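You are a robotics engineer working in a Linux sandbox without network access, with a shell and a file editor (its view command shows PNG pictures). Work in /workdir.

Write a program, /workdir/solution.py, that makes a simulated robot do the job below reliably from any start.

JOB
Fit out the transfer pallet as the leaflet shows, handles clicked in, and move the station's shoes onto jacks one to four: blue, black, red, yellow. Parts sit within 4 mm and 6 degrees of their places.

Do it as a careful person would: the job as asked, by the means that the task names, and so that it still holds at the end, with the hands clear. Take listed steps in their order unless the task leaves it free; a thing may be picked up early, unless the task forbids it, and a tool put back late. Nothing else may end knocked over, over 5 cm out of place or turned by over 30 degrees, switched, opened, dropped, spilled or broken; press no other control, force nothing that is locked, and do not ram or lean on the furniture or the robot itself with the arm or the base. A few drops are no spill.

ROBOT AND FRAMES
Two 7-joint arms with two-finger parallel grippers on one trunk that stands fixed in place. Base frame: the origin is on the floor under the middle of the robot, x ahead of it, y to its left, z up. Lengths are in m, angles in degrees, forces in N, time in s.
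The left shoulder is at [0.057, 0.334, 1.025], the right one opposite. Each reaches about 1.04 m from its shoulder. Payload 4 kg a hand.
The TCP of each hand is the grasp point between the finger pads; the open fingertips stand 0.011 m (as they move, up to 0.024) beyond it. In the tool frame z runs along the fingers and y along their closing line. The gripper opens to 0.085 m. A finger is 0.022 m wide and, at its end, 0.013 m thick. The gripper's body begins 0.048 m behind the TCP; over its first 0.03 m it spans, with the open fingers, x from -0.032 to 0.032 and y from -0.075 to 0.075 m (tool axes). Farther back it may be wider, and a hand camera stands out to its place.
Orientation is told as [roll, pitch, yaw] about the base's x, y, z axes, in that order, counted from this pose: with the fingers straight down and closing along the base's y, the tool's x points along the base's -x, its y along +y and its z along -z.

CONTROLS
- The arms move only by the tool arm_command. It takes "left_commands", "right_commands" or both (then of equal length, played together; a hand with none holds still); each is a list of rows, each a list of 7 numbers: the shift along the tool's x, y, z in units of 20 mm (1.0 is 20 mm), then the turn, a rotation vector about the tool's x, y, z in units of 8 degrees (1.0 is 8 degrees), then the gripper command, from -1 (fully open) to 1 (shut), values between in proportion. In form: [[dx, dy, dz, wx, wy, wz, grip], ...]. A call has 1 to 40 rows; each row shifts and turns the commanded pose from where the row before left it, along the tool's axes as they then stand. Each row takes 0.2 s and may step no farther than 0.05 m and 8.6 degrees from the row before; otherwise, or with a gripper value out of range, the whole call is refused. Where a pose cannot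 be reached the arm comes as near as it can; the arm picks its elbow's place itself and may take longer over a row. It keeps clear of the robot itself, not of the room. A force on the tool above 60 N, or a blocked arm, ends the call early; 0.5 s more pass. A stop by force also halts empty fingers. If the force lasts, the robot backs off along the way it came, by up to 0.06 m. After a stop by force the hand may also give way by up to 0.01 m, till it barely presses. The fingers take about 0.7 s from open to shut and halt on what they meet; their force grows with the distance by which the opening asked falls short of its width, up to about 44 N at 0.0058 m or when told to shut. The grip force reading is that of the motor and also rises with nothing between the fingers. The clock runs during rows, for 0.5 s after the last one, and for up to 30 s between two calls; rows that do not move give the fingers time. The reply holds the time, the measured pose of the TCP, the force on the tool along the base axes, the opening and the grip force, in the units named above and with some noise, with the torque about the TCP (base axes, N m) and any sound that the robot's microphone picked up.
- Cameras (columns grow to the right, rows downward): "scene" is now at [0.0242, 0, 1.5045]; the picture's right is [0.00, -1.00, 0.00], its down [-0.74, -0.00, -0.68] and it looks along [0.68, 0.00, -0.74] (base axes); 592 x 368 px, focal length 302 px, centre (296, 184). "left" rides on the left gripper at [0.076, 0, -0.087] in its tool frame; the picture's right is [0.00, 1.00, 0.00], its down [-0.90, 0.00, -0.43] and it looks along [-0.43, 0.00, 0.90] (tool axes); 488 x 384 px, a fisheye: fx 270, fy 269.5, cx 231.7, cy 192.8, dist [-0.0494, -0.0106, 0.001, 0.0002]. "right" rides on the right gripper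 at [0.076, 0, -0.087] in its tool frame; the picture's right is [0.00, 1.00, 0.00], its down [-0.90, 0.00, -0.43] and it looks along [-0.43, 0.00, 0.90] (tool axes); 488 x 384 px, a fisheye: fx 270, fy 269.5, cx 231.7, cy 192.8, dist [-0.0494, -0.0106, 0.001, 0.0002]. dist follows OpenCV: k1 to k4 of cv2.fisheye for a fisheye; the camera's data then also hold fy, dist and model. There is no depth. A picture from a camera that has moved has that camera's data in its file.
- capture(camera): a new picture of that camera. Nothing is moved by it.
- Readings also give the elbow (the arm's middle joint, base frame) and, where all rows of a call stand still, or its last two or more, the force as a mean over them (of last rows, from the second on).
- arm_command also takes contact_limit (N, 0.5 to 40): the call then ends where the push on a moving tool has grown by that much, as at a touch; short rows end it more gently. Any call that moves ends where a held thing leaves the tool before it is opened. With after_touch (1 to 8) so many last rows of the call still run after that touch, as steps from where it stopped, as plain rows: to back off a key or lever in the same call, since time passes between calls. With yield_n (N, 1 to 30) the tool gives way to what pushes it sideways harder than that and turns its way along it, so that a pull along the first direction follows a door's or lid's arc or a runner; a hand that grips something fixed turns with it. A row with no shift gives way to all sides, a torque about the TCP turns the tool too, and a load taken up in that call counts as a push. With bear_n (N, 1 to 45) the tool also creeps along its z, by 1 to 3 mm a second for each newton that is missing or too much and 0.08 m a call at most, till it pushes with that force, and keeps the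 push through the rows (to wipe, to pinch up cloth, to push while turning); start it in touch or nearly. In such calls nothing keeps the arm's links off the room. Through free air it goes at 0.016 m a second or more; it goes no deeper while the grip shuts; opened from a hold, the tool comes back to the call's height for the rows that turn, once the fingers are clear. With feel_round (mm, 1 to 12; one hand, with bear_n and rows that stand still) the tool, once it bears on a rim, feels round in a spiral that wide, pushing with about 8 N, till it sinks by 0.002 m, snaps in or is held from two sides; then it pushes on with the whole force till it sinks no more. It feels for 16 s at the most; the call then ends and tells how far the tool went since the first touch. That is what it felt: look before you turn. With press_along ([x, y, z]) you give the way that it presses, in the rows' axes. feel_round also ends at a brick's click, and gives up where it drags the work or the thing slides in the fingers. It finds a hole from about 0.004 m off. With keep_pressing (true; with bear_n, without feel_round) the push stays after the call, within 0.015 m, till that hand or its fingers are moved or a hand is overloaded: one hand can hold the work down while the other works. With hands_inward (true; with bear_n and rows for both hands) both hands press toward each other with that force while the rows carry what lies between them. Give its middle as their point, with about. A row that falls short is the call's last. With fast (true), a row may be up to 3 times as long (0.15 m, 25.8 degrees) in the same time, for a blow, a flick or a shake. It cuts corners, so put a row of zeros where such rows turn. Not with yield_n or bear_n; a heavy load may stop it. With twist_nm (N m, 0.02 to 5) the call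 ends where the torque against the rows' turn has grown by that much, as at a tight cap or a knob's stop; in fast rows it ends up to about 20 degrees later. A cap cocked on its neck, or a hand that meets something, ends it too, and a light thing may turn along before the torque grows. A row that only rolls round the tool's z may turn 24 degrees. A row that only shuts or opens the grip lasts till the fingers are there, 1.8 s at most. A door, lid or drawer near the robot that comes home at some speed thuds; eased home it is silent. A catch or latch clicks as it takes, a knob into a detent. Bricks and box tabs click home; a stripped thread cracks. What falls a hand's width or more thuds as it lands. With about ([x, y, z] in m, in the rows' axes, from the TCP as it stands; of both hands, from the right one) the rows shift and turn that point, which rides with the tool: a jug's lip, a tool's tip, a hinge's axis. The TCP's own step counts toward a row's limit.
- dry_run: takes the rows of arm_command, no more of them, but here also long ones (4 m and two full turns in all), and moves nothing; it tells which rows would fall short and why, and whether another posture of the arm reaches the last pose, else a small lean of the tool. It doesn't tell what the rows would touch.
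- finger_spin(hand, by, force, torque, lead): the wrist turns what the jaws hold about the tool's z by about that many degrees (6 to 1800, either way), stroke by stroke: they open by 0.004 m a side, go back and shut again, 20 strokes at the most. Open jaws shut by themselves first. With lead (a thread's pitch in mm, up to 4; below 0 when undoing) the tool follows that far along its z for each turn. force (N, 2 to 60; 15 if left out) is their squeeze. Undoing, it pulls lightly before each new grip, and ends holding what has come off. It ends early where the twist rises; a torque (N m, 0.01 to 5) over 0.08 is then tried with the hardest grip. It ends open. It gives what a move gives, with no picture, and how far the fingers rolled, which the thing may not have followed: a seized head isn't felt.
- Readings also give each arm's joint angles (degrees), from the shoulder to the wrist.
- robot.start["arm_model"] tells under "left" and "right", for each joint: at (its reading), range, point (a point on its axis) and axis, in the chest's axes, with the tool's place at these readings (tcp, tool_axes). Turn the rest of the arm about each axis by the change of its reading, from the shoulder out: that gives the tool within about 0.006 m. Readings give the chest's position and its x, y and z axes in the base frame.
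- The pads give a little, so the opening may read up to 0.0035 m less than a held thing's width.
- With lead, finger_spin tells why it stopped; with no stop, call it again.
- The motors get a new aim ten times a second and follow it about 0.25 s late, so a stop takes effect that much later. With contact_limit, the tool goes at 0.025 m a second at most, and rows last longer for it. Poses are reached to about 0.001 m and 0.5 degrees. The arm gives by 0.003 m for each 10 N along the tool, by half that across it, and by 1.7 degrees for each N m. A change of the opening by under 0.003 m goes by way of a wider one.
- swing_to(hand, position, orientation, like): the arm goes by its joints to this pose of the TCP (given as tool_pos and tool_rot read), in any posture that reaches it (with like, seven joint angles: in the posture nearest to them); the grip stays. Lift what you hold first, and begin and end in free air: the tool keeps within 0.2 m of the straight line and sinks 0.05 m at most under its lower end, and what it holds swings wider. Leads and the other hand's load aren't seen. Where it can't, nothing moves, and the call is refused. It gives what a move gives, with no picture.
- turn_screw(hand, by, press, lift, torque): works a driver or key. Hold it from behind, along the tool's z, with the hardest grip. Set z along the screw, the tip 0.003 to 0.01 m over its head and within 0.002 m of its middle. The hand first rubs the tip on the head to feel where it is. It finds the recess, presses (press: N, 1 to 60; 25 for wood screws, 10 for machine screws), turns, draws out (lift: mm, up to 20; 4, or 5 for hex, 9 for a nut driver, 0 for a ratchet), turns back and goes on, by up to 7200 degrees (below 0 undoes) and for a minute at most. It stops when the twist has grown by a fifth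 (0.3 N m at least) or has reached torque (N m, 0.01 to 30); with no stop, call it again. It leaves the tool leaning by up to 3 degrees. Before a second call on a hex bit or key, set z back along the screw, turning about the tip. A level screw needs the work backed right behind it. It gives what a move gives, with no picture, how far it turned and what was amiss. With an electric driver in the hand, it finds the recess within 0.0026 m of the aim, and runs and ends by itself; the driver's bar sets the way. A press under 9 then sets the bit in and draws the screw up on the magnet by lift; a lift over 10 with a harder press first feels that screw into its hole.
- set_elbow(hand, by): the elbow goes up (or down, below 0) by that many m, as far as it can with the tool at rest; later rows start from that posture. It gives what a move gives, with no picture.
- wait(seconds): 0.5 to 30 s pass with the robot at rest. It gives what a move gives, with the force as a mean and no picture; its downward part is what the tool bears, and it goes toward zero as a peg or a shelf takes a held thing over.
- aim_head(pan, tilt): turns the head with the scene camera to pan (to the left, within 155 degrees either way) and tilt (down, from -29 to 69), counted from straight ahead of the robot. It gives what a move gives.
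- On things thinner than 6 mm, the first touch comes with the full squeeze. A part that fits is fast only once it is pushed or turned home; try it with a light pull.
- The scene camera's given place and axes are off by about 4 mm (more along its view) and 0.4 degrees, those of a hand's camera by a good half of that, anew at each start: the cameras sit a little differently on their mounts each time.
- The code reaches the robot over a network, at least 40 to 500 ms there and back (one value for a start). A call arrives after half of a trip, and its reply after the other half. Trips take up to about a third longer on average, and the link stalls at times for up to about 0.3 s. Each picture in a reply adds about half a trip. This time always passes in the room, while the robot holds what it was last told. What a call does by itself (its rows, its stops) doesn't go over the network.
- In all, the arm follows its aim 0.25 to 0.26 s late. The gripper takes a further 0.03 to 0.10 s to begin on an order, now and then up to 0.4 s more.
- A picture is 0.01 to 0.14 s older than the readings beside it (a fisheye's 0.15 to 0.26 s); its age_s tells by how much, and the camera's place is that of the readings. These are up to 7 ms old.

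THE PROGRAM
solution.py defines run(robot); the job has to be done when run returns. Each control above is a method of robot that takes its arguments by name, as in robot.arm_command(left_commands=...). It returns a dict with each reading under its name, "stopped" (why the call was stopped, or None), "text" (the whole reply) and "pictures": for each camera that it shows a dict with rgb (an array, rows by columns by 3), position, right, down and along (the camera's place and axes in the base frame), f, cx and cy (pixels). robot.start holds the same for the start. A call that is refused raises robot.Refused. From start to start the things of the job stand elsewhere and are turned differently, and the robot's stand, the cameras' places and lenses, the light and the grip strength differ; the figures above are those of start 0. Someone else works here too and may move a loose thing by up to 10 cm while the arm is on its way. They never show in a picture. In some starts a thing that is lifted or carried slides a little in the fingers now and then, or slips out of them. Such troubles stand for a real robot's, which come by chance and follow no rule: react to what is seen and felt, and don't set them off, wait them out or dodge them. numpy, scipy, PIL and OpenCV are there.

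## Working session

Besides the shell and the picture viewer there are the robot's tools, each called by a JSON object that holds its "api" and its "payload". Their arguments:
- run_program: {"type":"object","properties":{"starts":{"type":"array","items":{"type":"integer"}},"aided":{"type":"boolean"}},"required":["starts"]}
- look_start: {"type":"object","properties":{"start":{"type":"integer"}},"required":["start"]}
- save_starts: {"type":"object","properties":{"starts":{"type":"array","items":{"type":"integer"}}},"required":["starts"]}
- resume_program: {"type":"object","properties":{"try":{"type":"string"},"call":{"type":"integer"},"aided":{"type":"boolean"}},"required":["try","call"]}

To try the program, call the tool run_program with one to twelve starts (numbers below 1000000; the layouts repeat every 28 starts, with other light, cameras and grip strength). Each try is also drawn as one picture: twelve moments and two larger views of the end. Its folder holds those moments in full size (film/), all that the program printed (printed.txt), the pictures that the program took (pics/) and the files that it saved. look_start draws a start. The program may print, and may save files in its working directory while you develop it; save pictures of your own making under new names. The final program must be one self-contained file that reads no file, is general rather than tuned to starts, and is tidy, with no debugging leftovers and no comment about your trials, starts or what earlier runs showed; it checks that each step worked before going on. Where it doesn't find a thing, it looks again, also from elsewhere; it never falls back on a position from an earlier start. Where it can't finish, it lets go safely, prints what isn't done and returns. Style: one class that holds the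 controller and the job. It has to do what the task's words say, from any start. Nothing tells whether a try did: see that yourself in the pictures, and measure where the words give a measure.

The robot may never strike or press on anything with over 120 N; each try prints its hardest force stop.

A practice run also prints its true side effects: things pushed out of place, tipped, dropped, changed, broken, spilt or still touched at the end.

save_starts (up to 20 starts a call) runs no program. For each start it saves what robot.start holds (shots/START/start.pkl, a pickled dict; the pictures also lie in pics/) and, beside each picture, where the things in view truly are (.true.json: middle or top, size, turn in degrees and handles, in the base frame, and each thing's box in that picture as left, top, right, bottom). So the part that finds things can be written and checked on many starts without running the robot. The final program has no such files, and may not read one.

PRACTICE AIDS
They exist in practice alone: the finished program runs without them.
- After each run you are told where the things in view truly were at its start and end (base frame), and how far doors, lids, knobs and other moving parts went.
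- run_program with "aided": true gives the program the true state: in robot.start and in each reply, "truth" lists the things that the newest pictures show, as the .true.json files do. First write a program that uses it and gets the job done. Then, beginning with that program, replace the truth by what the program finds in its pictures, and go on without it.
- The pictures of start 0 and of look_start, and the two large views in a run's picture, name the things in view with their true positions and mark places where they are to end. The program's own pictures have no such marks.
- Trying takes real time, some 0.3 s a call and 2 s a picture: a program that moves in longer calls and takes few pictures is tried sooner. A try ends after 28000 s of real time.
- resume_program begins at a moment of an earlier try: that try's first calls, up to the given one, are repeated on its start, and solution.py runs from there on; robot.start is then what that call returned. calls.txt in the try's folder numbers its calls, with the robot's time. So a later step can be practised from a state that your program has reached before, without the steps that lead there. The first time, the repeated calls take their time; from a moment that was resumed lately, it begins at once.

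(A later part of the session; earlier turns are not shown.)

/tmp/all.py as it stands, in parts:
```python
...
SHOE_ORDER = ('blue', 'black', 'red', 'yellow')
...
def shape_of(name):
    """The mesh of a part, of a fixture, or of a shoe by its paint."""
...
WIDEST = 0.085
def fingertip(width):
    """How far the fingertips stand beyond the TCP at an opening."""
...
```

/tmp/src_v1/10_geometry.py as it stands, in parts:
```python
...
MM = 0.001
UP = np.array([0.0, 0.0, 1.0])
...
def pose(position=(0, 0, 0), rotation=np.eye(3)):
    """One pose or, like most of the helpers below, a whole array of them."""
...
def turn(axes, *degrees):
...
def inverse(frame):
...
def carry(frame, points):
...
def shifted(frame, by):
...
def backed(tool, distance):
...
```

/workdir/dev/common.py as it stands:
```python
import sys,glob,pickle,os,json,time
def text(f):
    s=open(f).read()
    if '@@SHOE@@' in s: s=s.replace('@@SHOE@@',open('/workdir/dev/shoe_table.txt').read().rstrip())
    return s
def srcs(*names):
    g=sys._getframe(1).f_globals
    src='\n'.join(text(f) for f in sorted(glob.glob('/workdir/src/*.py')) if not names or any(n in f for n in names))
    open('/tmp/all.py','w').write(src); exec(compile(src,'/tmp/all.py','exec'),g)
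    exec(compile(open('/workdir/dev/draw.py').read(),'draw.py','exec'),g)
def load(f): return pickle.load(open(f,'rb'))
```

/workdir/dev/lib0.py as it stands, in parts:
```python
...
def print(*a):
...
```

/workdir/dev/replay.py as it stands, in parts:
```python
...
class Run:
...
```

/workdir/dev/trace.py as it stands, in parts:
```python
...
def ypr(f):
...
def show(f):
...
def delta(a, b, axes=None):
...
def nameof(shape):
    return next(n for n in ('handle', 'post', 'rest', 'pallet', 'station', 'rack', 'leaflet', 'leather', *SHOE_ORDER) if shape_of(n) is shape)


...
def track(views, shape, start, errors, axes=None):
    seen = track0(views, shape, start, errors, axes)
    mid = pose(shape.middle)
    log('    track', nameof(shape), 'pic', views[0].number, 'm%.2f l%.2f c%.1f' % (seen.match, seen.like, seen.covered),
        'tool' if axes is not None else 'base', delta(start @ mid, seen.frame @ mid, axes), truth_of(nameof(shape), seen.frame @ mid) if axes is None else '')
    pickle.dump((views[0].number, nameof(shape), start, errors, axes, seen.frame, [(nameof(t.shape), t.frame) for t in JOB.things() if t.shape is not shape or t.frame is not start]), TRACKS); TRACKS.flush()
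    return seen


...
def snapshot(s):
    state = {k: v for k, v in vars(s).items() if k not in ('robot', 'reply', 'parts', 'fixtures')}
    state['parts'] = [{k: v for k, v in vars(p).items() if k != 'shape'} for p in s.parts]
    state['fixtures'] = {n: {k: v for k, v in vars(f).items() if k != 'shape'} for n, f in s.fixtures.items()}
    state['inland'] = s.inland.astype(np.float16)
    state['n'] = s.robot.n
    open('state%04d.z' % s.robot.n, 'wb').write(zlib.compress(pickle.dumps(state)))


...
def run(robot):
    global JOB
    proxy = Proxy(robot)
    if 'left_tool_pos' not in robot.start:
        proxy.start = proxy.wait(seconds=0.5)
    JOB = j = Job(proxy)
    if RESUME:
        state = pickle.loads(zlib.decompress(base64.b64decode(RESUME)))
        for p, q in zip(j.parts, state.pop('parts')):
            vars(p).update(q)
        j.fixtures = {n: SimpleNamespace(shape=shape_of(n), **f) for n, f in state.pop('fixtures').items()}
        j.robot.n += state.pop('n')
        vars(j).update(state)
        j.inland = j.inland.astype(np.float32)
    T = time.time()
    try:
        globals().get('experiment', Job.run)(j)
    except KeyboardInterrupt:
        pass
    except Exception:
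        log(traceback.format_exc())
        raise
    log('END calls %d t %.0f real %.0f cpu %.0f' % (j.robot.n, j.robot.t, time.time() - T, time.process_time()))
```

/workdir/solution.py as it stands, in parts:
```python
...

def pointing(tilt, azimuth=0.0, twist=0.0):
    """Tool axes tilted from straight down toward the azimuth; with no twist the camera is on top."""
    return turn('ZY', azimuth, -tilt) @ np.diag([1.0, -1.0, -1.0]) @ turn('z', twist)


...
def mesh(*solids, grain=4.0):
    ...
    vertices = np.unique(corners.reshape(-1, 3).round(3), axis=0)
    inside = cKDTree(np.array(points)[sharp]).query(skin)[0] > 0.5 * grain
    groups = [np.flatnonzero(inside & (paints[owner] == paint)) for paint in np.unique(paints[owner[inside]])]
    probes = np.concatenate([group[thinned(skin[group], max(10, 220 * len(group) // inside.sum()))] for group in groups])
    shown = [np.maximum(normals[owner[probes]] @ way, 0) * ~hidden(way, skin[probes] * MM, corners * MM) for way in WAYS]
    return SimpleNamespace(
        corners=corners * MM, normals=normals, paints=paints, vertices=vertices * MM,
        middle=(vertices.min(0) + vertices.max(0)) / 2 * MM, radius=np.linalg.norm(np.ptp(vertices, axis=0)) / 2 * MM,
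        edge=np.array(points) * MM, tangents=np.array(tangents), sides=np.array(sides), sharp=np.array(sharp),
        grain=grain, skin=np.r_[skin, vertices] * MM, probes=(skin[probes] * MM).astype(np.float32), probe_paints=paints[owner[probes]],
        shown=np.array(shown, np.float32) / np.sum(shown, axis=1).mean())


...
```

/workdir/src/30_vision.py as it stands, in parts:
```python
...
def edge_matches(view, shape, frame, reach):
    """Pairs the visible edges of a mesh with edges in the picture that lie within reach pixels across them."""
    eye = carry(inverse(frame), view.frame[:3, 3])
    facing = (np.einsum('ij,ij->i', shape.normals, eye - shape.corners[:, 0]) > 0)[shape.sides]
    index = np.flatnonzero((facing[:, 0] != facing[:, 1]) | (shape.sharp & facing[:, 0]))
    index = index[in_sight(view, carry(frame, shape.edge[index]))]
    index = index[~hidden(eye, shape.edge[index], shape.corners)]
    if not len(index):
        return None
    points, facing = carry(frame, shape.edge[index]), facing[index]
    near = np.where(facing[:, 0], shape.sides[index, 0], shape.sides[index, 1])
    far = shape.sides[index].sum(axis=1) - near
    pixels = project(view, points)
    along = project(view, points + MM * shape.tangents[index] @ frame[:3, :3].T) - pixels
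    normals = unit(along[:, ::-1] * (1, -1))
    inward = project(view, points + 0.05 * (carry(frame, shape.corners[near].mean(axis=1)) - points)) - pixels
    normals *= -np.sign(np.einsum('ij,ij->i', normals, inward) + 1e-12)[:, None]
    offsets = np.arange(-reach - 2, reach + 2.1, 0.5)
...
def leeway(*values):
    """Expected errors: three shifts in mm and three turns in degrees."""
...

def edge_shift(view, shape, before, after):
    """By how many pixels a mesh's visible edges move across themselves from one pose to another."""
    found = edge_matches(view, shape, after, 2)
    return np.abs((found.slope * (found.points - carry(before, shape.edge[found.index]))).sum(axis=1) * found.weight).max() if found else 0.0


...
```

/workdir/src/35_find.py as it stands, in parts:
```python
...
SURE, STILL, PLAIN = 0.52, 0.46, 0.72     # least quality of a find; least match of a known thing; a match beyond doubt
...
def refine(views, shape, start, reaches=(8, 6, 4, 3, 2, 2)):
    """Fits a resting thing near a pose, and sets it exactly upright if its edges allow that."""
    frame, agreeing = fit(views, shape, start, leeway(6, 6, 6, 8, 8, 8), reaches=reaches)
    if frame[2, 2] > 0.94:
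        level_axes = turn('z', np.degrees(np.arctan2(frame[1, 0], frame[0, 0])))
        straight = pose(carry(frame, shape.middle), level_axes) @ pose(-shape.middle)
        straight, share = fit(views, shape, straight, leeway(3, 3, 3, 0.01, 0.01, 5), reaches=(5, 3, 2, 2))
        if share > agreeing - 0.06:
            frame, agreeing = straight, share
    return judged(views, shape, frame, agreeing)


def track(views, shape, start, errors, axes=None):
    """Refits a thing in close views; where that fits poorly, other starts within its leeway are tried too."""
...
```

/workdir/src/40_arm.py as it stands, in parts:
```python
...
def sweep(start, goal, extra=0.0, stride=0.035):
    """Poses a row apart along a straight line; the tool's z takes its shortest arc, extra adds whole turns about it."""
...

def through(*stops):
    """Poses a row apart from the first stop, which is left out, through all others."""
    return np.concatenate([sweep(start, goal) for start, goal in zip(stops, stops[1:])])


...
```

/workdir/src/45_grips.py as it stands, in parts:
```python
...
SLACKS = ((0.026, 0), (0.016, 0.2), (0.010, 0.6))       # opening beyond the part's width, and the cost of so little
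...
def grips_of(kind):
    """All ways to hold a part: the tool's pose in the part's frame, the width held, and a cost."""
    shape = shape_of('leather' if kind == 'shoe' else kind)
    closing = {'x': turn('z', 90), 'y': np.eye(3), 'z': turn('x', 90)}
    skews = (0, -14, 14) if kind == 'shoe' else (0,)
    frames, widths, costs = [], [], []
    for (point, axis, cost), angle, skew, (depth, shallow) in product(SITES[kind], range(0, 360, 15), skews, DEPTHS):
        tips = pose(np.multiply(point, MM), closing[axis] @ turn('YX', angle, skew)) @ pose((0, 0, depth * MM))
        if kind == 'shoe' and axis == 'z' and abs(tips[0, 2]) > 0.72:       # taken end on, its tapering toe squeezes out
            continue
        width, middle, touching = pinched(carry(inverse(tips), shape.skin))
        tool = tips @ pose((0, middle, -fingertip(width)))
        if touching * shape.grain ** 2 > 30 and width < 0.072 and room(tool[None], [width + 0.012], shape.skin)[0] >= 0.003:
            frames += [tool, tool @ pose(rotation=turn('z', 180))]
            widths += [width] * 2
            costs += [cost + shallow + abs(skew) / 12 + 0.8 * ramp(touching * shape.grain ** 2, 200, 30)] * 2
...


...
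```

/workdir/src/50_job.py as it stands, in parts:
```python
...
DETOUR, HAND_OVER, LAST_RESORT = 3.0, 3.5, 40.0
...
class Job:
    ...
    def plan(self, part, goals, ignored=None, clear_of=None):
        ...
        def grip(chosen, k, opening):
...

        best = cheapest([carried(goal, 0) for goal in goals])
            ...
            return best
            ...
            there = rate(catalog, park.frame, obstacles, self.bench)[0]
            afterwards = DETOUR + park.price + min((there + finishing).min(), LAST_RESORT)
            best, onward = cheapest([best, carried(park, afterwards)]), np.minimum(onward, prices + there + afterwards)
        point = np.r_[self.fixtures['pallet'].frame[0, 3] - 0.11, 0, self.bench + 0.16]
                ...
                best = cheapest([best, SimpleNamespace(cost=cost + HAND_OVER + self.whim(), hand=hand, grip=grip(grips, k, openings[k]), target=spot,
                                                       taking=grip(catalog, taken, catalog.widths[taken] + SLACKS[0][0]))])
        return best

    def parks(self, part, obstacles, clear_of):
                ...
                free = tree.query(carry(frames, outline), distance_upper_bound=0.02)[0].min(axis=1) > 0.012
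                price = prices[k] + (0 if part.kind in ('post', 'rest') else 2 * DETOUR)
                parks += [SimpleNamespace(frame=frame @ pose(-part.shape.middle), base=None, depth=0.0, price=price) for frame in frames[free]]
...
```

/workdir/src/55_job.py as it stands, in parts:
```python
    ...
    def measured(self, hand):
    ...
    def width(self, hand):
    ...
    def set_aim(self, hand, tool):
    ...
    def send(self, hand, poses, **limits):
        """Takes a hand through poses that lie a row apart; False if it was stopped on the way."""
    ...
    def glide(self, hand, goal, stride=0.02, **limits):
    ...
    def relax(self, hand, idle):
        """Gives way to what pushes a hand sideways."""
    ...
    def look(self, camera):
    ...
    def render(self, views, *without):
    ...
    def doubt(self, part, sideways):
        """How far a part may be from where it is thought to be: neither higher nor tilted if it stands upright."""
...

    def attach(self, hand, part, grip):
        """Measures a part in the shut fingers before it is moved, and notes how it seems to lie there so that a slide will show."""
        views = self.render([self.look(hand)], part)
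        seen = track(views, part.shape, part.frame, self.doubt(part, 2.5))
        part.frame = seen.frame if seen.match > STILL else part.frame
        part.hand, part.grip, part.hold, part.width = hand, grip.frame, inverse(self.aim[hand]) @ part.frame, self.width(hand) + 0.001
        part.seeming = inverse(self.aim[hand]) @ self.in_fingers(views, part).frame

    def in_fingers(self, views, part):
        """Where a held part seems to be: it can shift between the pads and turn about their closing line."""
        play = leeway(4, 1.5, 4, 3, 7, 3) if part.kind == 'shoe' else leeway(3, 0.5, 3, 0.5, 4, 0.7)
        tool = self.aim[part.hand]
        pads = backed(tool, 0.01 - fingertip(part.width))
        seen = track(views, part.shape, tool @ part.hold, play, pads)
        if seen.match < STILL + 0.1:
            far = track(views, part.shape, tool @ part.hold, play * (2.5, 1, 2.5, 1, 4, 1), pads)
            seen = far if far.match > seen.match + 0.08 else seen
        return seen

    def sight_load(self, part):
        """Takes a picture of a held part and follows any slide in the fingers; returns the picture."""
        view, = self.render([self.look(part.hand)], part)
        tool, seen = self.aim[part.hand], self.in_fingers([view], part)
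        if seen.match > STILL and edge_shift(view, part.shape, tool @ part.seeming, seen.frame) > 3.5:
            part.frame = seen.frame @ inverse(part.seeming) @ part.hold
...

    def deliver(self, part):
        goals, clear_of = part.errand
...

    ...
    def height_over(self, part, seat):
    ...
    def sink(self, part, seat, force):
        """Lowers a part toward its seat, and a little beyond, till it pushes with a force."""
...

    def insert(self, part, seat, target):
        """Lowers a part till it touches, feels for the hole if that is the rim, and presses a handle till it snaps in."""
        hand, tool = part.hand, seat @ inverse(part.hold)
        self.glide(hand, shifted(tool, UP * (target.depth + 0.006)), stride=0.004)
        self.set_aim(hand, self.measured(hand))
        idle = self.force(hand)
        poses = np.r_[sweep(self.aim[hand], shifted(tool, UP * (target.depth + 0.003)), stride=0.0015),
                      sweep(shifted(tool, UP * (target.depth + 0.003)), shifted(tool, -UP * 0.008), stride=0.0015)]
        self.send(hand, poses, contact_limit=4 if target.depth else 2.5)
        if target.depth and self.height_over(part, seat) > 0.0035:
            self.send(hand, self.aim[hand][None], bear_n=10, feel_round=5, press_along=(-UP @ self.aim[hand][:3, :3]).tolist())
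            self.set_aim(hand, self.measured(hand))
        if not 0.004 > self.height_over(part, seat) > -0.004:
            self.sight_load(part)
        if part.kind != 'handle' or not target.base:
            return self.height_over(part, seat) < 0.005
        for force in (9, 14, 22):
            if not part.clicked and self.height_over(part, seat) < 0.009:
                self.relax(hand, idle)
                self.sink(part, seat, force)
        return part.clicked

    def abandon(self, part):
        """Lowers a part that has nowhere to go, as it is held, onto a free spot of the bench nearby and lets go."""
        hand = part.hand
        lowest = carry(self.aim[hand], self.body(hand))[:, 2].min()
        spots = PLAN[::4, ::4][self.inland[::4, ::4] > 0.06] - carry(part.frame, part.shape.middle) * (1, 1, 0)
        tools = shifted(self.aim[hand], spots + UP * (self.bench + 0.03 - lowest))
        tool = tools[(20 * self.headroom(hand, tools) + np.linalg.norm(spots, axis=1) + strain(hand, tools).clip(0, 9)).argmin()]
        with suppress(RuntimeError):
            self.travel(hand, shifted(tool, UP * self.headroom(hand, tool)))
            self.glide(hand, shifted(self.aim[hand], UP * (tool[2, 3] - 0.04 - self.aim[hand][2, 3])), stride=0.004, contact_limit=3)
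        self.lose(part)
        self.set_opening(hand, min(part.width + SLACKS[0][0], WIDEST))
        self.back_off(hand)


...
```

```bash
cd /workdir; awk '/^#452/,/^#506/' runs/015_start2/log.txt | cut -c1-170;  awk '/^#347/,/^#372/' runs/015_start2/log.txt | cut -c1-170
```

```text
#452 t853 fetch blue [818 129 784][0 0 0] cost 4.3 right at [-9 -1 68] z [0.5 0.2 -0.8] y [0.1 -1 -0.2] w 43 o 68 tilt 33 az 26 str 0.8
    track blue pic 456 m0.70 l0.82 c0.9 base [0.1 -0.5 0][0 0 0.2] T[0.5 -0.3 -1.2] y180 t0
    track blue pic 460 m0.60 l0.62 c0.5 base [1.4 -0.7 0][0 0 0.5] T[2 -1 -1.2] y180 t0
    track blue pic 464 m0.52 l0.55 c0.5 base [0.2 -0.3 0][0 0 -0.3] T[2.2 -1.3 -1.2] y180 t0
    track blue pic 464 m0.59 l0.58 c0.5 tool [1.3 -2.1 -3.3][1.5 0.9 1.6] 
    track blue pic 467 m0.59 l0.57 c0.5 tool [1.3 -1.8 -2.4][1.4 1.7 1.4] 
    #467 sight_load -> hold vs grip [-0.1 0.8 -0.6][0 -0.1 0] T[1.5 0.1 -0.1] y180 t0 
#467 t880 deliver blue
  #467 t880 set_down cost 0.1 pallet [818 -214 798][0 0 0] tilt 33 az 27 str 0.0
    track blue pic 470 m0.61 l0.59 c0.5 tool [1.3 -2.1 -0.6][1.6 3.5 1.6] 
    #470 sight_load -> hold vs grip [-0.1 0.8 -0.6][0 -0.1 0] T[2.1 -0.6 -1.1] y180 t1 
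    refit pallet True [0.4 0.3 0.3][0 0 0]
    offset [0.3 3 0]
      #471 right n3 ok [798.2 -216.6 910.6] F[0.2 0.1 -2.1] w43.4 
      #472 right n23 STOP [799.3 -215.5 902.4] F[-0.5 0.7 -2.1] w43.4 4
      #473 arm_command ! the right tool went since the first touch: [-0.0047, 0.0017, 0.0019]
      #473 right n1 ok [794.9 -216.1 886.2] F[4.9 -2.1 4.9] w43.4 
    #473 insert -> True [-2.1 -0.1 1.2][-0.3 -1.1 1] (21s)
    track blue pic 475 m0.61 l0.58 c0.5 tool [1.1 -1 -2.4][1.5 1.3 0.7] 
    #475 sight_load -> hold vs grip [-0.1 0.8 -0.6][0 -0.1 0] T[1.8 0.1 -0.8] y-179 t1 (3s)
#479 t916 fetch black [818 -47 784][0 0 0] cost 0.4 right at [-3 -1 57] z [0.5 0 -0.9] y [0 -1 0] w 44 o 68 tilt 30 az 0 str 0.1
    track black pic 483 m0.78 l0.92 c0.8 base [1.2 -0.3 0][0 0 0.3] T[1.3 -0.2 -1.2] y180 t0
    track black pic 487 m0.62 l0.58 c0.4 base [0.7 -0.1 0][0 0 -0.1] T[1.9 -0.3 -1.2] y180 t0
    track black pic 491 m0.56 l0.53 c0.4 base [0.2 -0.3 0][0 0 0.1] T[2.1 -0.6 -1.2] y180 t0
    track black pic 491 m0.57 l0.49 c0.4 tool [1.2 0.1 3.2][-0.2 5.9 0] 
    track black pic 494 m0.60 l0.54 c0.4 tool [1.2 -1.5 8.7][-2.9 11.7 1.3] 
    track black pic 494 m0.61 l0.55 c0.4 tool [1.7 0.4 3.5][-0.5 6.3 -0.3] 
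    #494 sight_load -> hold vs grip [0.1 -0.9 5][-2.7 5.5 1] T[-1.1 0.5 2.5] y178 t10 
#494 t938 deliver black
  #494 t938 set_down cost 0.1 pallet [819 -301 798][0 0 0] tilt 25 az 7 str 0.0
    track black pic 497 m0.63 l0.56 c0.4 tool [1.4 0.6 3.3][-1 6 -0.4] 
    #497 sight_load -> hold vs grip [0.1 -0.9 5][-2.7 5.5 1] T[-0.3 0.8 3] y180 t4 
    refit pallet True [-0.5 -0.7 0.1][0 0 0]
    offset [-2.8 1.2 0]
      #498 right n3 ok [801.2 -301.5 898.1] F[0.7 -0.3 -1.7] w44.0 
      #499 right n22 STOP [801.5 -300.2 879.2] F[-0.1 0.7 -1.8] w44.0 4
      #500 arm_command ! the right tool went since the first touch: [0.0079, -0.0038, -0.0014]
      #500 right n1 ok [810.2 -304.7 875.3] F[-1.9 3.4 5.6] w44.0 
    #500 insert -> True [8.4 -2.1 0.2][0.9 -0.1 -1.2] (31s)
    track black pic 502 m0.57 l0.48 c0.4 tool [1.7 0.3 0.1][-0.2 3.4 -0.1] 
    #502 sight_load -> hold vs grip [0.1 -0.9 5][-2.7 5.5 1] T[2.5 -1.1 -2.2] y179 t2 (3s)
#506 t974 fetch red [763 352 754][115 11 -81] cost 24.3 left at [-94 -1 65] z [-0.5 0.9 0] y [0 0 -1] w 42 o 52 tilt 42 az -76 str 0.3
#347 t678 deliver rest
  #347 t678 set_down cost 0.8 pallet [702 -214 749][0 0 0] tilt 30 az -0 str 0.7
    track rest pic 350 m0.75 l0.96 c0.2 tool [0.2 0 0.8][0 1 0] 
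    #350 sight_load -> hold vs grip [-1 0.4 0.2][0 -0.3 0.3] T[0.2 -0.3 0.1] y-89 t1 
    refit pallet True [0.7 0.1 0.8][0 0 0]
    offset [-2.5 1.6 0]
      #351 right n3 ok [698.7 -210.5 869.1] F[0.2 -0.5 -1] w29.7 
      #352 right n20 STOP [696.9 -214.3 861.1] F[0.4 0.2 0.9] w29.7 4
      #353 arm_command ! the right tool went since the first touch: [-0.0052, 0.0016, -0.0011]
      #353 right n1 ok [692.5 -212.3 860.2] F[-2.2 -4.5 11.4] w29.7 
    track rest pic 355 m0.78 l0.99 c0.2 tool [-0.1 -0.1 0.6][0.1 0.5 -0.1] 
    #355 sight_load -> hold vs grip [-1 0.4 0.2][0 -0.3 0.3] T[-0.6 -0.8 -1.3] y-89 t1 
    #355 insert -> False [-5.1 -0.8 12.1][-0.5 -0.4 0] (28s)
    track rest pic 357 m0.78 l0.99 c0.2 tool [-0.2 -0.1 0.6][0 0.4 -0.1] 
    #357 sight_load -> hold vs grip [-1 0.4 0.2][0 -0.3 0.3] T[-0.3 -0.4 -1.3] y-89 t1 
    track rest pic 360 m0.79 l0.99 c0.2 tool [-0.1 0 0.4][0 0.4 -0.2] 
    #360 sight_load -> hold vs grip [-1 0.4 0.2][0 -0.3 0.3] T[-0.9 -0.3 -2.2] y-89 t0 
    refit pallet True [-0.6 0.9 -0.6][0 0 0.1]
    track rest pic 363 m0.74 l0.96 c0.2 tool [-0.1 -0.1 0.5][0.1 0.5 -0.1] 
    #363 sight_load -> hold vs grip [-1 0.4 0.2][0 -0.3 0.3] T[0.2 -0.7 -1.7] y-89 t0 
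    refit pallet True [0.6 -0.3 -0.3][0 0 0]
    offset [2.9 0.8 0]
      #364 right n3 ok [702.7 -211.3 868.6] F[0.2 0.1 -0.6] w29.7 
      #365 right n21 STOP [702.6 -214 859.1] F[-0.2 0.3 -0.5] w29.7 4
      #366 arm_command ! the right tool went since the first touch: [-0.0011, -0.0015, -0.0134] / stopped in row 1 (right hand): it sank and bears again, or is held from 
      #366 right n1 STOP [699.8 -215.4 846.5] F[0.6 0.5 0.3] w29.7 
    #366 insert -> True [-1.9 -1.4 -0.6][1.1 -0.5 -0.4] (8s)
    track rest pic 368 m0.77 l0.96 c0.2 tool [-0.7 -0.1 0.2][0 -0.4 -0.1] 
    #368 sight_load -> hold vs grip [-1 0.4 0.2][0 -0.3 0.3] T[0.5 -0.2 -1.8] y-90 t1 
#372 t728 fetch rest [633 -288 739][-105 0 0] cost 0.3 right at [0 -5 67] z [0 -0.3 -1] y [1 0 0] w 12 o 40 tilt 15 az 165 str 0.0
```

```bash
cd /workdir/dev; python3 - <<'E'
from replay import *
r=Run('015'); print([n for n in r.looks if 460<n<525])
E
python3 replay.py 015 470 475 479 497 502 506
```

```text
[464, 467, 470, 475, 479, 483, 487, 491, 494, 497, 502, 506, 511, 515, 519, 522]
```

View /workdir/view/a.png

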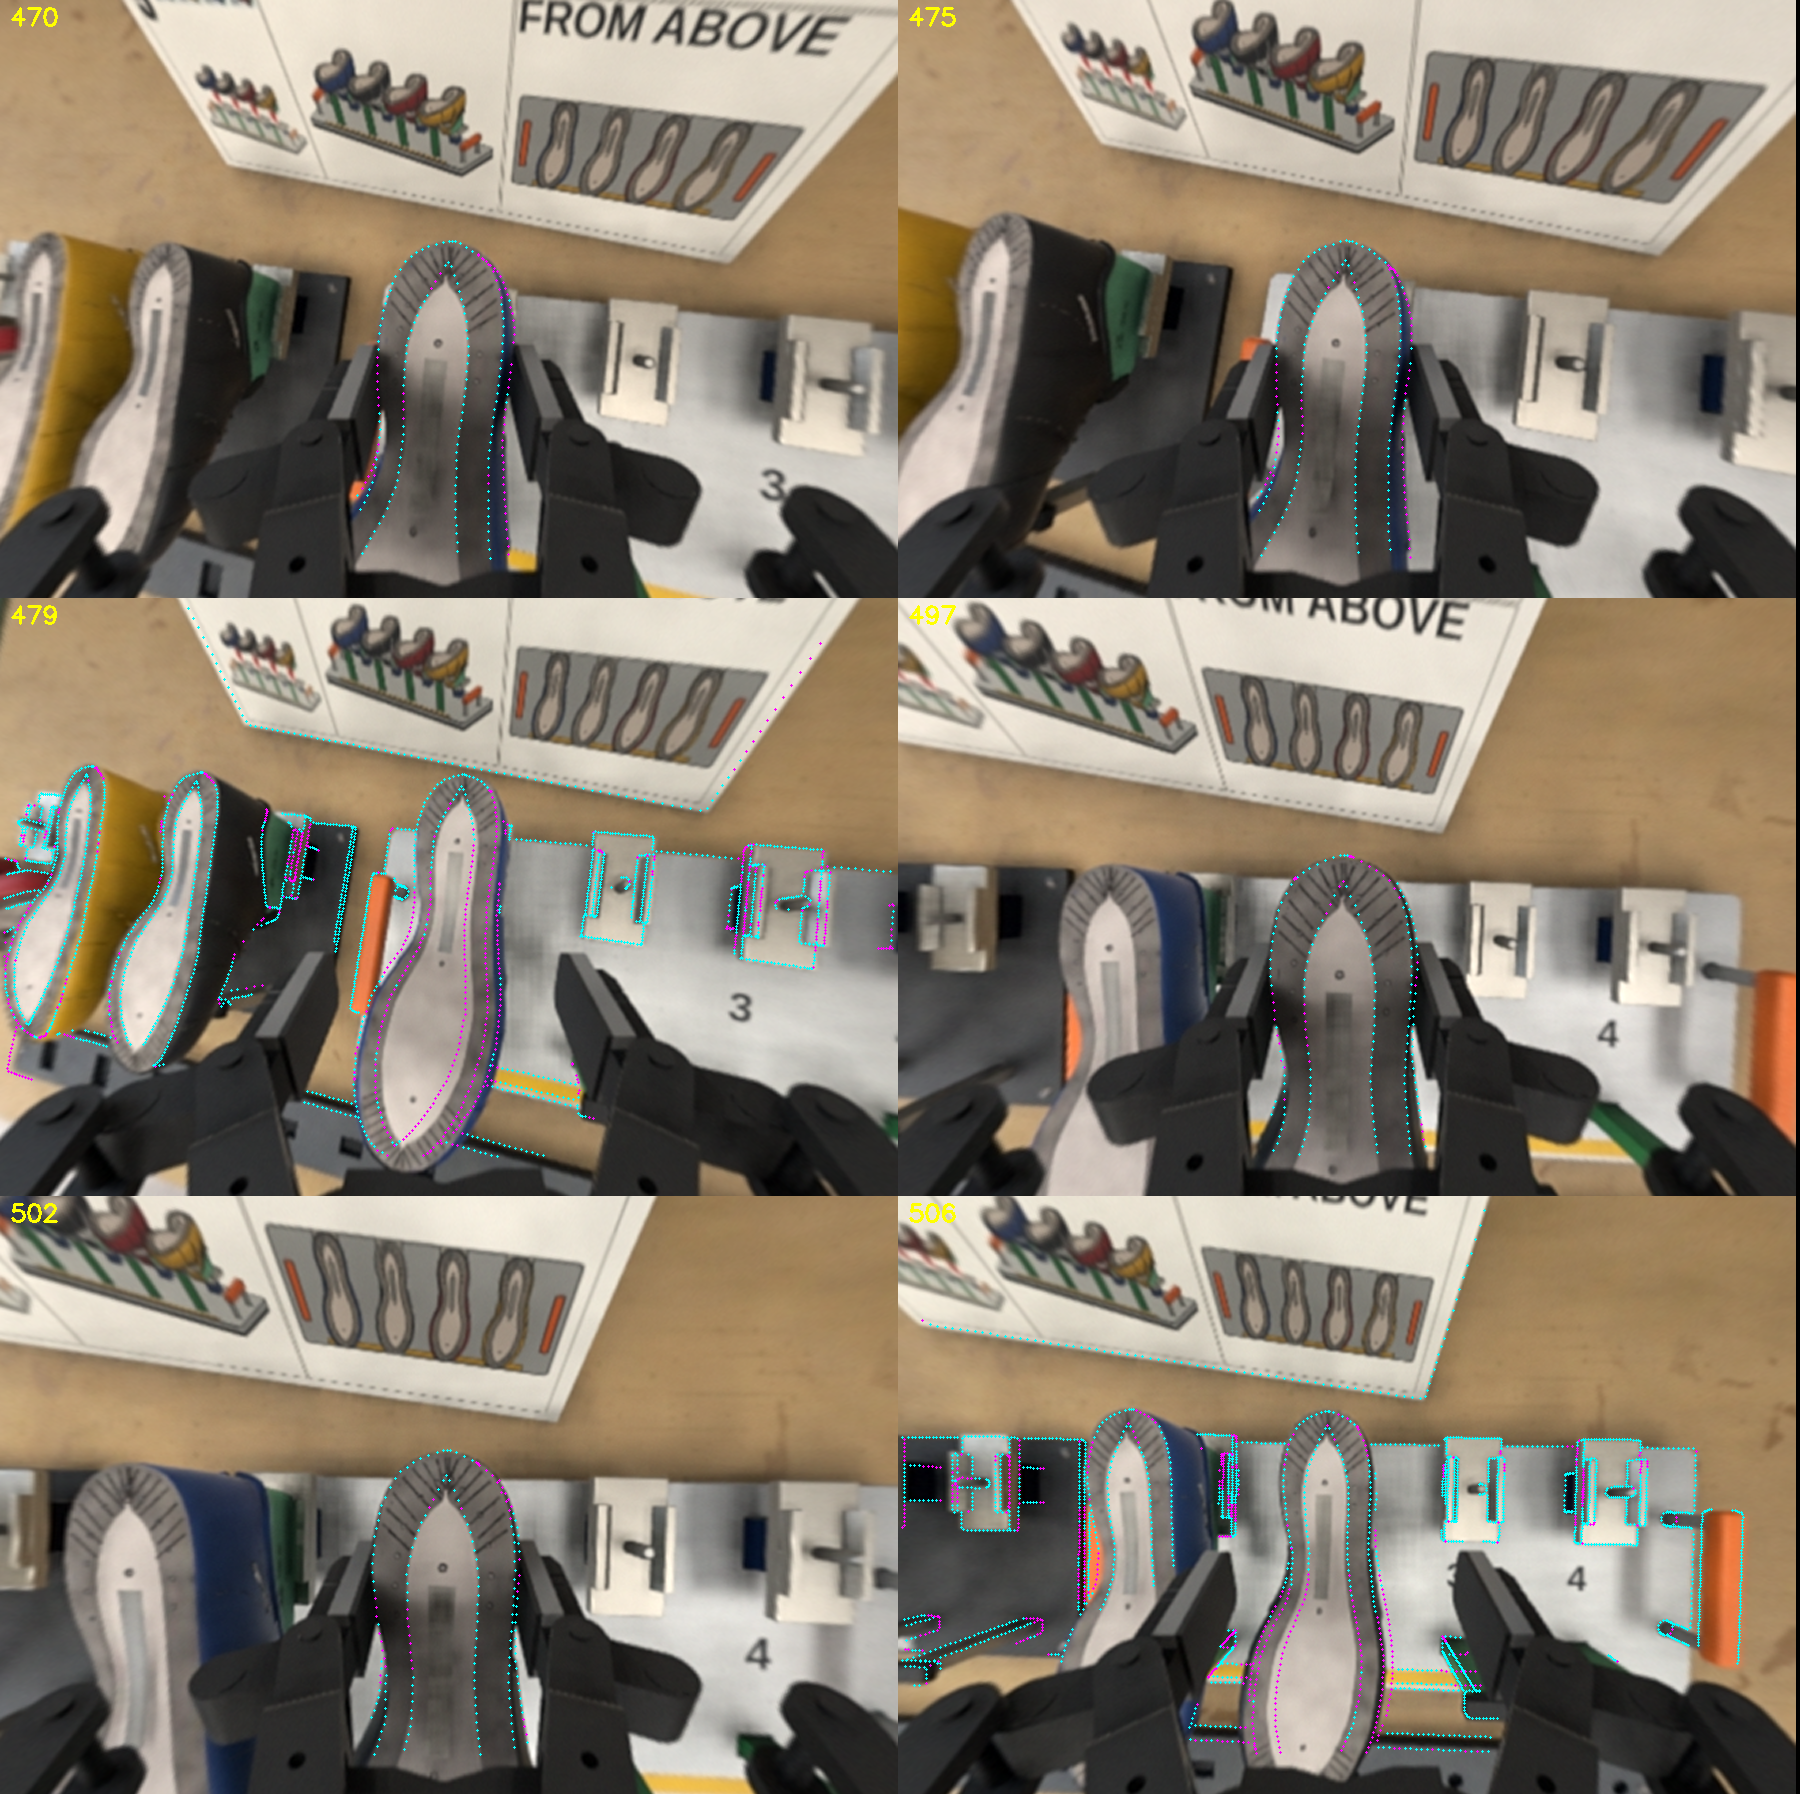

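```bash
cd /workdir; python3 - <<'E'
def sub(f,a,b):
    s=open(f).read(); assert s.count(a)==1,(f,a,s.count(a)); open(f,'w').write(s.replace(a,b))
A,G,J,K,V='src/40_arm.py','src/45_grips.py','src/50_job.py','src/55_job.py','src/30_vision.py'
sub(G,"""kind == 'shoe' and axis == 'z' and abs(tips[0, 2]) > 0.72:       # taken end on, its tapering toe squeezes out""","""point[0] < -60 and abs(tips[0, 2]) > 0.72:       # taken end on, a shoe's tapering toe squeezes out""")
sub(J,"catalog.widths[taken] + SLACKS[0][0]))])","min(catalog.widths[taken] + SLACKS[0][0], WIDEST)))])")
sub(J,"""            afterwards = DETOUR + park.price + min((there + finishing).min(), LAST_RESORT)
""","""            passing = (there + prices).min() + 2 * HAND_OVER + 2 * part.moves
            afterwards = DETOUR + park.price + min((there + finishing).min(), passing, LAST_RESORT)
""")
sub(J,"(0 if part.kind in ('post', 'rest') else 2 * DETOUR)","(0 if part.kind in ('post', 'rest') else DETOUR)")
s=open(K).read()
a=s.index("    def insert(self, part"); b=s.index("    def abandon")
s=s[:a]+'''    def insert(self, part, seat, target):
        """Lowers a part till it touches, feels for the hole if that is the rim, and presses it home, a handle till it snaps in."""
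        hand, tool = part.hand, seat @ inverse(part.hold)
        snapping = part.kind == 'handle' and target.base

        def on_rim():
            return self.height_over(part, seat) > max(target.depth - 0.006, 0.005)

        def home():
            return part.clicked if snapping else self.height_over(part, seat) < 0.0025

        self.glide(hand, shifted(tool, UP * (target.depth + 0.006)), stride=0.004)
        self.set_aim(hand, self.measured(hand))
        idle = self.force(hand)
        self.send(hand, through(self.aim[hand], shifted(tool, UP * (target.depth + 0.003)), shifted(tool, -UP * 0.008), stride=0.0015),
                  contact_limit=4 if target.depth else 2.5)
        if target.depth and on_rim():
            self.sink(part, seat, 8)
        if target.depth and on_rim():
            self.send(hand, self.aim[hand][None], bear_n=10, feel_round=5, press_along=(-UP @ self.aim[hand][:3, :3]).tolist())
            self.set_aim(hand, self.measured(hand))
        for force in (9, 14, 22) if snapping else (7, 11) if target.depth else ():
            if not home() and not on_rim():
                self.relax(hand, idle)
                self.sink(part, seat, force)
        if snapping:
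            return part.clicked
        if abs(self.height_over(part, seat)) > 0.004:
            self.sight_load(part)
        if part.kind == 'shoe' and target.depth and not on_rim():
            self.relax(hand, idle)
            frame = self.measured(hand) @ part.hold
            self.glide(hand, pose(frame[:3, 3], turn('z', heading(seat) - heading(frame))) @ pose(-frame[:3, 3]) @ self.aim[hand])
        return self.height_over(part, seat) < (0.008 if part.kind == 'shoe' else 0.005)

'''+s[b:]
a=s.index("    def attach(self"); b=s.index("    def deliver")
s=s[:a]+'''    def attach(self, hand, part, grip):
        """Measures a part in the shut fingers before it is moved, and notes how it looks there so that a slide will show."""
        view, = self.render([self.look(hand)], part)
        errors = np.minimum(self.doubt(part, 2.5), leeway(0.5, 2.5, 0.5, 3, 1, 3)) if part.kind == 'shoe' else self.doubt(part, 2.5)
        seen = track([view], part.shape, part.frame, self.doubt(part, 2.5))
        part.frame = seen.frame if seen.match > STILL else part.frame
        part.hand, part.grip, part.hold, part.width = hand, grip.frame, inverse(self.aim[hand]) @ part.frame, self.width(hand) + 0.001
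        part.seeming = as_seen(view, part.shape, part.frame)

    def sight_load(self, part):
        """Takes a picture of a held part and follows any slide between the pads or turn about their closing line."""
        view, = self.render([self.look(part.hand)], part)
        tool, shape = self.aim[part.hand], part.seeming
        play = leeway(4, 1.5, 4, 2, 9, 2) if part.kind == 'shoe' else leeway(3, 0.5, 3, 0.5, 5, 0.7)
        pads = backed(tool, 0.01 - fingertip(part.width))
        seen = track([view], shape, part.frame, play, pads)
        if seen.match < STILL + 0.1:
            far = track([view], shape, part.frame, play * (2.5, 1, 2.5, 1, 3.5, 1), pads)
            seen = far if far.match > seen.match + 0.08 else seen
        if seen.match > STILL and edge_shift(view, shape, part.frame, seen.frame) > 2.5:
            part.frame, part.hold = seen.frame, inverse(tool) @ seen.frame
        return view

'''.replace("        errors = np.minimum(self.doubt(part, 2.5), leeway(0.5, 2.5, 0.5, 3, 1, 3)) if part.kind == 'shoe' else self.doubt(part, 2.5)\n","")+s[b:]
open(K,'w').write(s)
sub(A,'''def through(*stops):
    """Poses a row apart from the first stop, which is left out, through all others."""
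    return np.concatenate([sweep(start, goal) for''','''def through(*stops, stride=0.035):
    """Poses a row apart from the first stop, which is left out, through all others."""
    return np.concatenate([sweep(start, goal, stride=stride) for''')
sub('src/10_geometry.py',"def pointing(","""def heading(frame):
    return np.degrees(np.arctan2(frame[1, 0], frame[0, 0]))


def pointing(""")
sub('src/35_find.py',"""        level_axes = turn('z', np.degrees(np.arctan2(frame[1, 0], frame[0, 0])))
        straight = pose(carry(frame, shape.middle), level_axes)""","""        straight = pose(carry(frame, shape.middle), turn('z', heading(frame)))""")
sub(V,"    points, facing = carry(frame, shape.edge[index]), facing[index]","    points, facing = carry(frame, shape.edge[index] + shape.warp[index]), facing[index]")
sub(V,"carry(before, shape.edge[found.index])","carry(before @ inverse(after), found.points)")
sub(V,"def edge_shift(","""def as_seen(view, shape, frame):
    \"\"\"The mesh with its edges drawn onto those that a picture shows at a known pose, which takes out the mesh's own errors.\"\"\"
    found, warp = edge_matches(view, shape, frame, 4), shape.warp.copy()
    if found:
        warp[found.index] = found.slope @ frame[:3, :3] * ((found.weight > 0.02) * found.miss / (found.slope ** 2).sum(axis=1))[:, None]
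    return SimpleNamespace(**{**vars(shape), 'warp': warp})


def edge_shift(""")
sub('src/10_geometry.py',"        edge=np.array(points) * MM, tangents","        edge=np.array(points) * MM, warp=np.zeros((len(points), 3)), tangents")
T='dev/trace.py'
sub(T,"if shape_of(n) is shape)","if shape_of(n).corners is shape.corners)")
sub(T,"if t.shape is not shape or t.frame is not start","if t.shape.corners is not shape.corners or t.frame is not start")
sub(T,"{k: v for k, v in vars(p).items() if k != 'shape'} for p in s.parts]","{k: (getattr(v, 'warp', None) if k == 'seeming' else v) for k, v in vars(p).items() if k != 'shape'} for p in s.parts]")
sub(T,"            vars(p).update(q)\n","            vars(p).update(q)\n            p.seeming = SimpleNamespace(**{**vars(p.shape), 'warp': p.seeming}) if np.shape(p.seeming)[1:] == (3,) else p.shape\n")
E
cat > dev/t30.py <<'E'
import sys; sys.path.insert(0,'dev')
from replay import *
np.set_printoptions(precision=1,suppress=True,linewidth=200)
r=Run(sys.argv[1]); a=int(sys.argv[2]); name=r.tracks[a][1]; shape=shape_of(name)
def vw(n):
    v=r.view(n,r.tracks[n][6]); return v,v.aim[v.camera]
v,tool=vw(a); frame=r.tracks[a][2]; hold=inverse(tool)@frame; sh=as_seen(v,shape,frame)
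for n in map(int,sys.argv[2:]):
    v,tool=vw(n); pads=backed(tool,0.01-fingertip(v.width[v.camera]))
    play=leeway(4,1.5,4,2,9,2) if name in SHOE_ORDER else leeway(3,0.5,3,0.5,5,0.7)
    s=track([v],sh,tool@hold,play,pads); mid=carry(s.frame,shape.middle); t=min(v.truth,key=lambda t:np.linalg.norm(mid-t['centre']))
    print(n,'m %.2f ag %.2f'%(s.match,s.agreeing),delta(tool@hold@pose(shape.middle),s.frame@pose(shape.middle),tool),'px %.1f'%edge_shift(v,sh,tool@hold,s.frame),'T',(mid-t['centre'])*1000,ypr(s.frame),t['yaw'],t['tilt'])
E
python3 dev/t30.py 015 491 494 497 502; python3 dev/t30.py 015 464 467 470 475;  python3 dev/t30.py 013 177 180 183 191; python3 dev/t30.py 015 344 347 350 355 360 368
```

```text
491 m 0.68 ag 0.68 [ 0. -0.  0. -0.  0.  0.] px 0.0 T [ 2.1 -0.6 -1.2] [ 0.3 -0.  -0. ] 180.0 0
494 m 0.71 ag 0.74 [-0.1 -1.   8.5 -3.3  8.6  0.9] px 8.9 T [ 0.5 -0.2  0.3] [-2.  -8.5 -2.4] 178.0 10
497 m 0.70 ag 0.72 [ 0.2 -1.   9.2 -3.4  9.5  0.9] px 9.1 T [1.6 0.2 0. ] [ 0.1 -3.8 -0.9] 180.0 4
502 m 0.65 ag 0.69 [ 0.2 -1.9  3.9 -2.2  4.4  1.6] px 6.9 T [ 2.3 -1.1 -0.3] [-0.9  1.2  1.3] 179.0 2
464 m 0.65 ag 0.66 [-0.   0.   0.1 -0.   0.  -0. ] px 0.0 T [ 2.2 -1.3 -1.2] [ 0.4 -0.  -0. ] 180.0 0
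467 m 0.65 ag 0.66 [-0.1  0.1  0.5  0.1  0.4 -0.1] px 0.3 T [ 1.7  0.1 -0.6] [ 0.4 -0.2  0.1] 180.0 0
470 m 0.67 ag 0.67 [ 0.   0.1  0.5  0.1  0.5 -0. ] px 0.4 T [ 2.4 -0.6 -1.6] [ 0.5 -0.3  0.3] 180.0 1
475 m 0.69 ag 0.71 [-0.1  0.6  0.2  0.3  0.  -0.6] px 1.7 T [ 2.  -0.4 -1.1] [ 1.7 -1.3 -0.4] -179.0 1
177 m 0.72 ag 0.64 [0. 0. 0. 0. 0. 0.] px 0.1 T [ 1.2 -0.8 -1.7] [129.2  -0.2   0. ] -141.0 0
180 m 0.72 ag 0.63 [-0.   0.   0.1 -0.   0.1  0.1] px 0.2 T [ 1.4  0.5 -1.3] [129.3  -0.4  -0.1] -141.0 0
183 m 0.77 ag 0.66 [-0.3  0.   0.   0.   0.1 -0.1] px 0.9 T [ 0.1  0.  -1.3] [ 0.3 -0.3  0. ] 90.0 0
191 m 0.77 ag 0.68 [-0.3  0.  -0.   0.   0.2 -0.1] px 1.0 T [-0.2 -0.8 -0.5] [ 0.4  1.4 -0.1] 90.0 2
344 m 0.84 ag 0.68 [-0.  -0.   0.1  0.   0.   0. ] px 0.0 T [-0.5  0.1 -0.1] [45.2 -0.   0. ] -45.0 0
347 m 0.83 ag 0.67 [-0.1 -0.   0.   0.  -0.1 -0. ] px 0.0 T [-0.1 -0.8 -0. ] [45.2  0.1 -0.1] -45.0 0
350 m 0.76 ag 0.57 [-0.3 -0.1  0.6 -0.   0.2 -0. ] px 0.2 T [ 0.2 -0.2 -0.5] [ 0.4 -0.1 -0.4] -89.0 1
355 m 0.77 ag 0.55 [-0.1 -0.1  0.6  0.   0.4 -0.1] px 0.2 T [-0.3 -0.7 -1.8] [ 0.  -0.9 -0.5] -89.0 1
360 m 0.83 ag 0.68 [-0.1 -0.1 -0.   0.  -0.  -0.1] px 0.2 T [-1.  -0.2 -2.3] [0.1 0.3 0.1] -89.0 0
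368 m 0.76 ag 0.55 [-0.5 -0.1  0.1  0.  -0.3 -0.1] px 0.2 T [ 0.2 -0.1 -2.2] [-0.3 -0.3  0.9] -90.0 1
```

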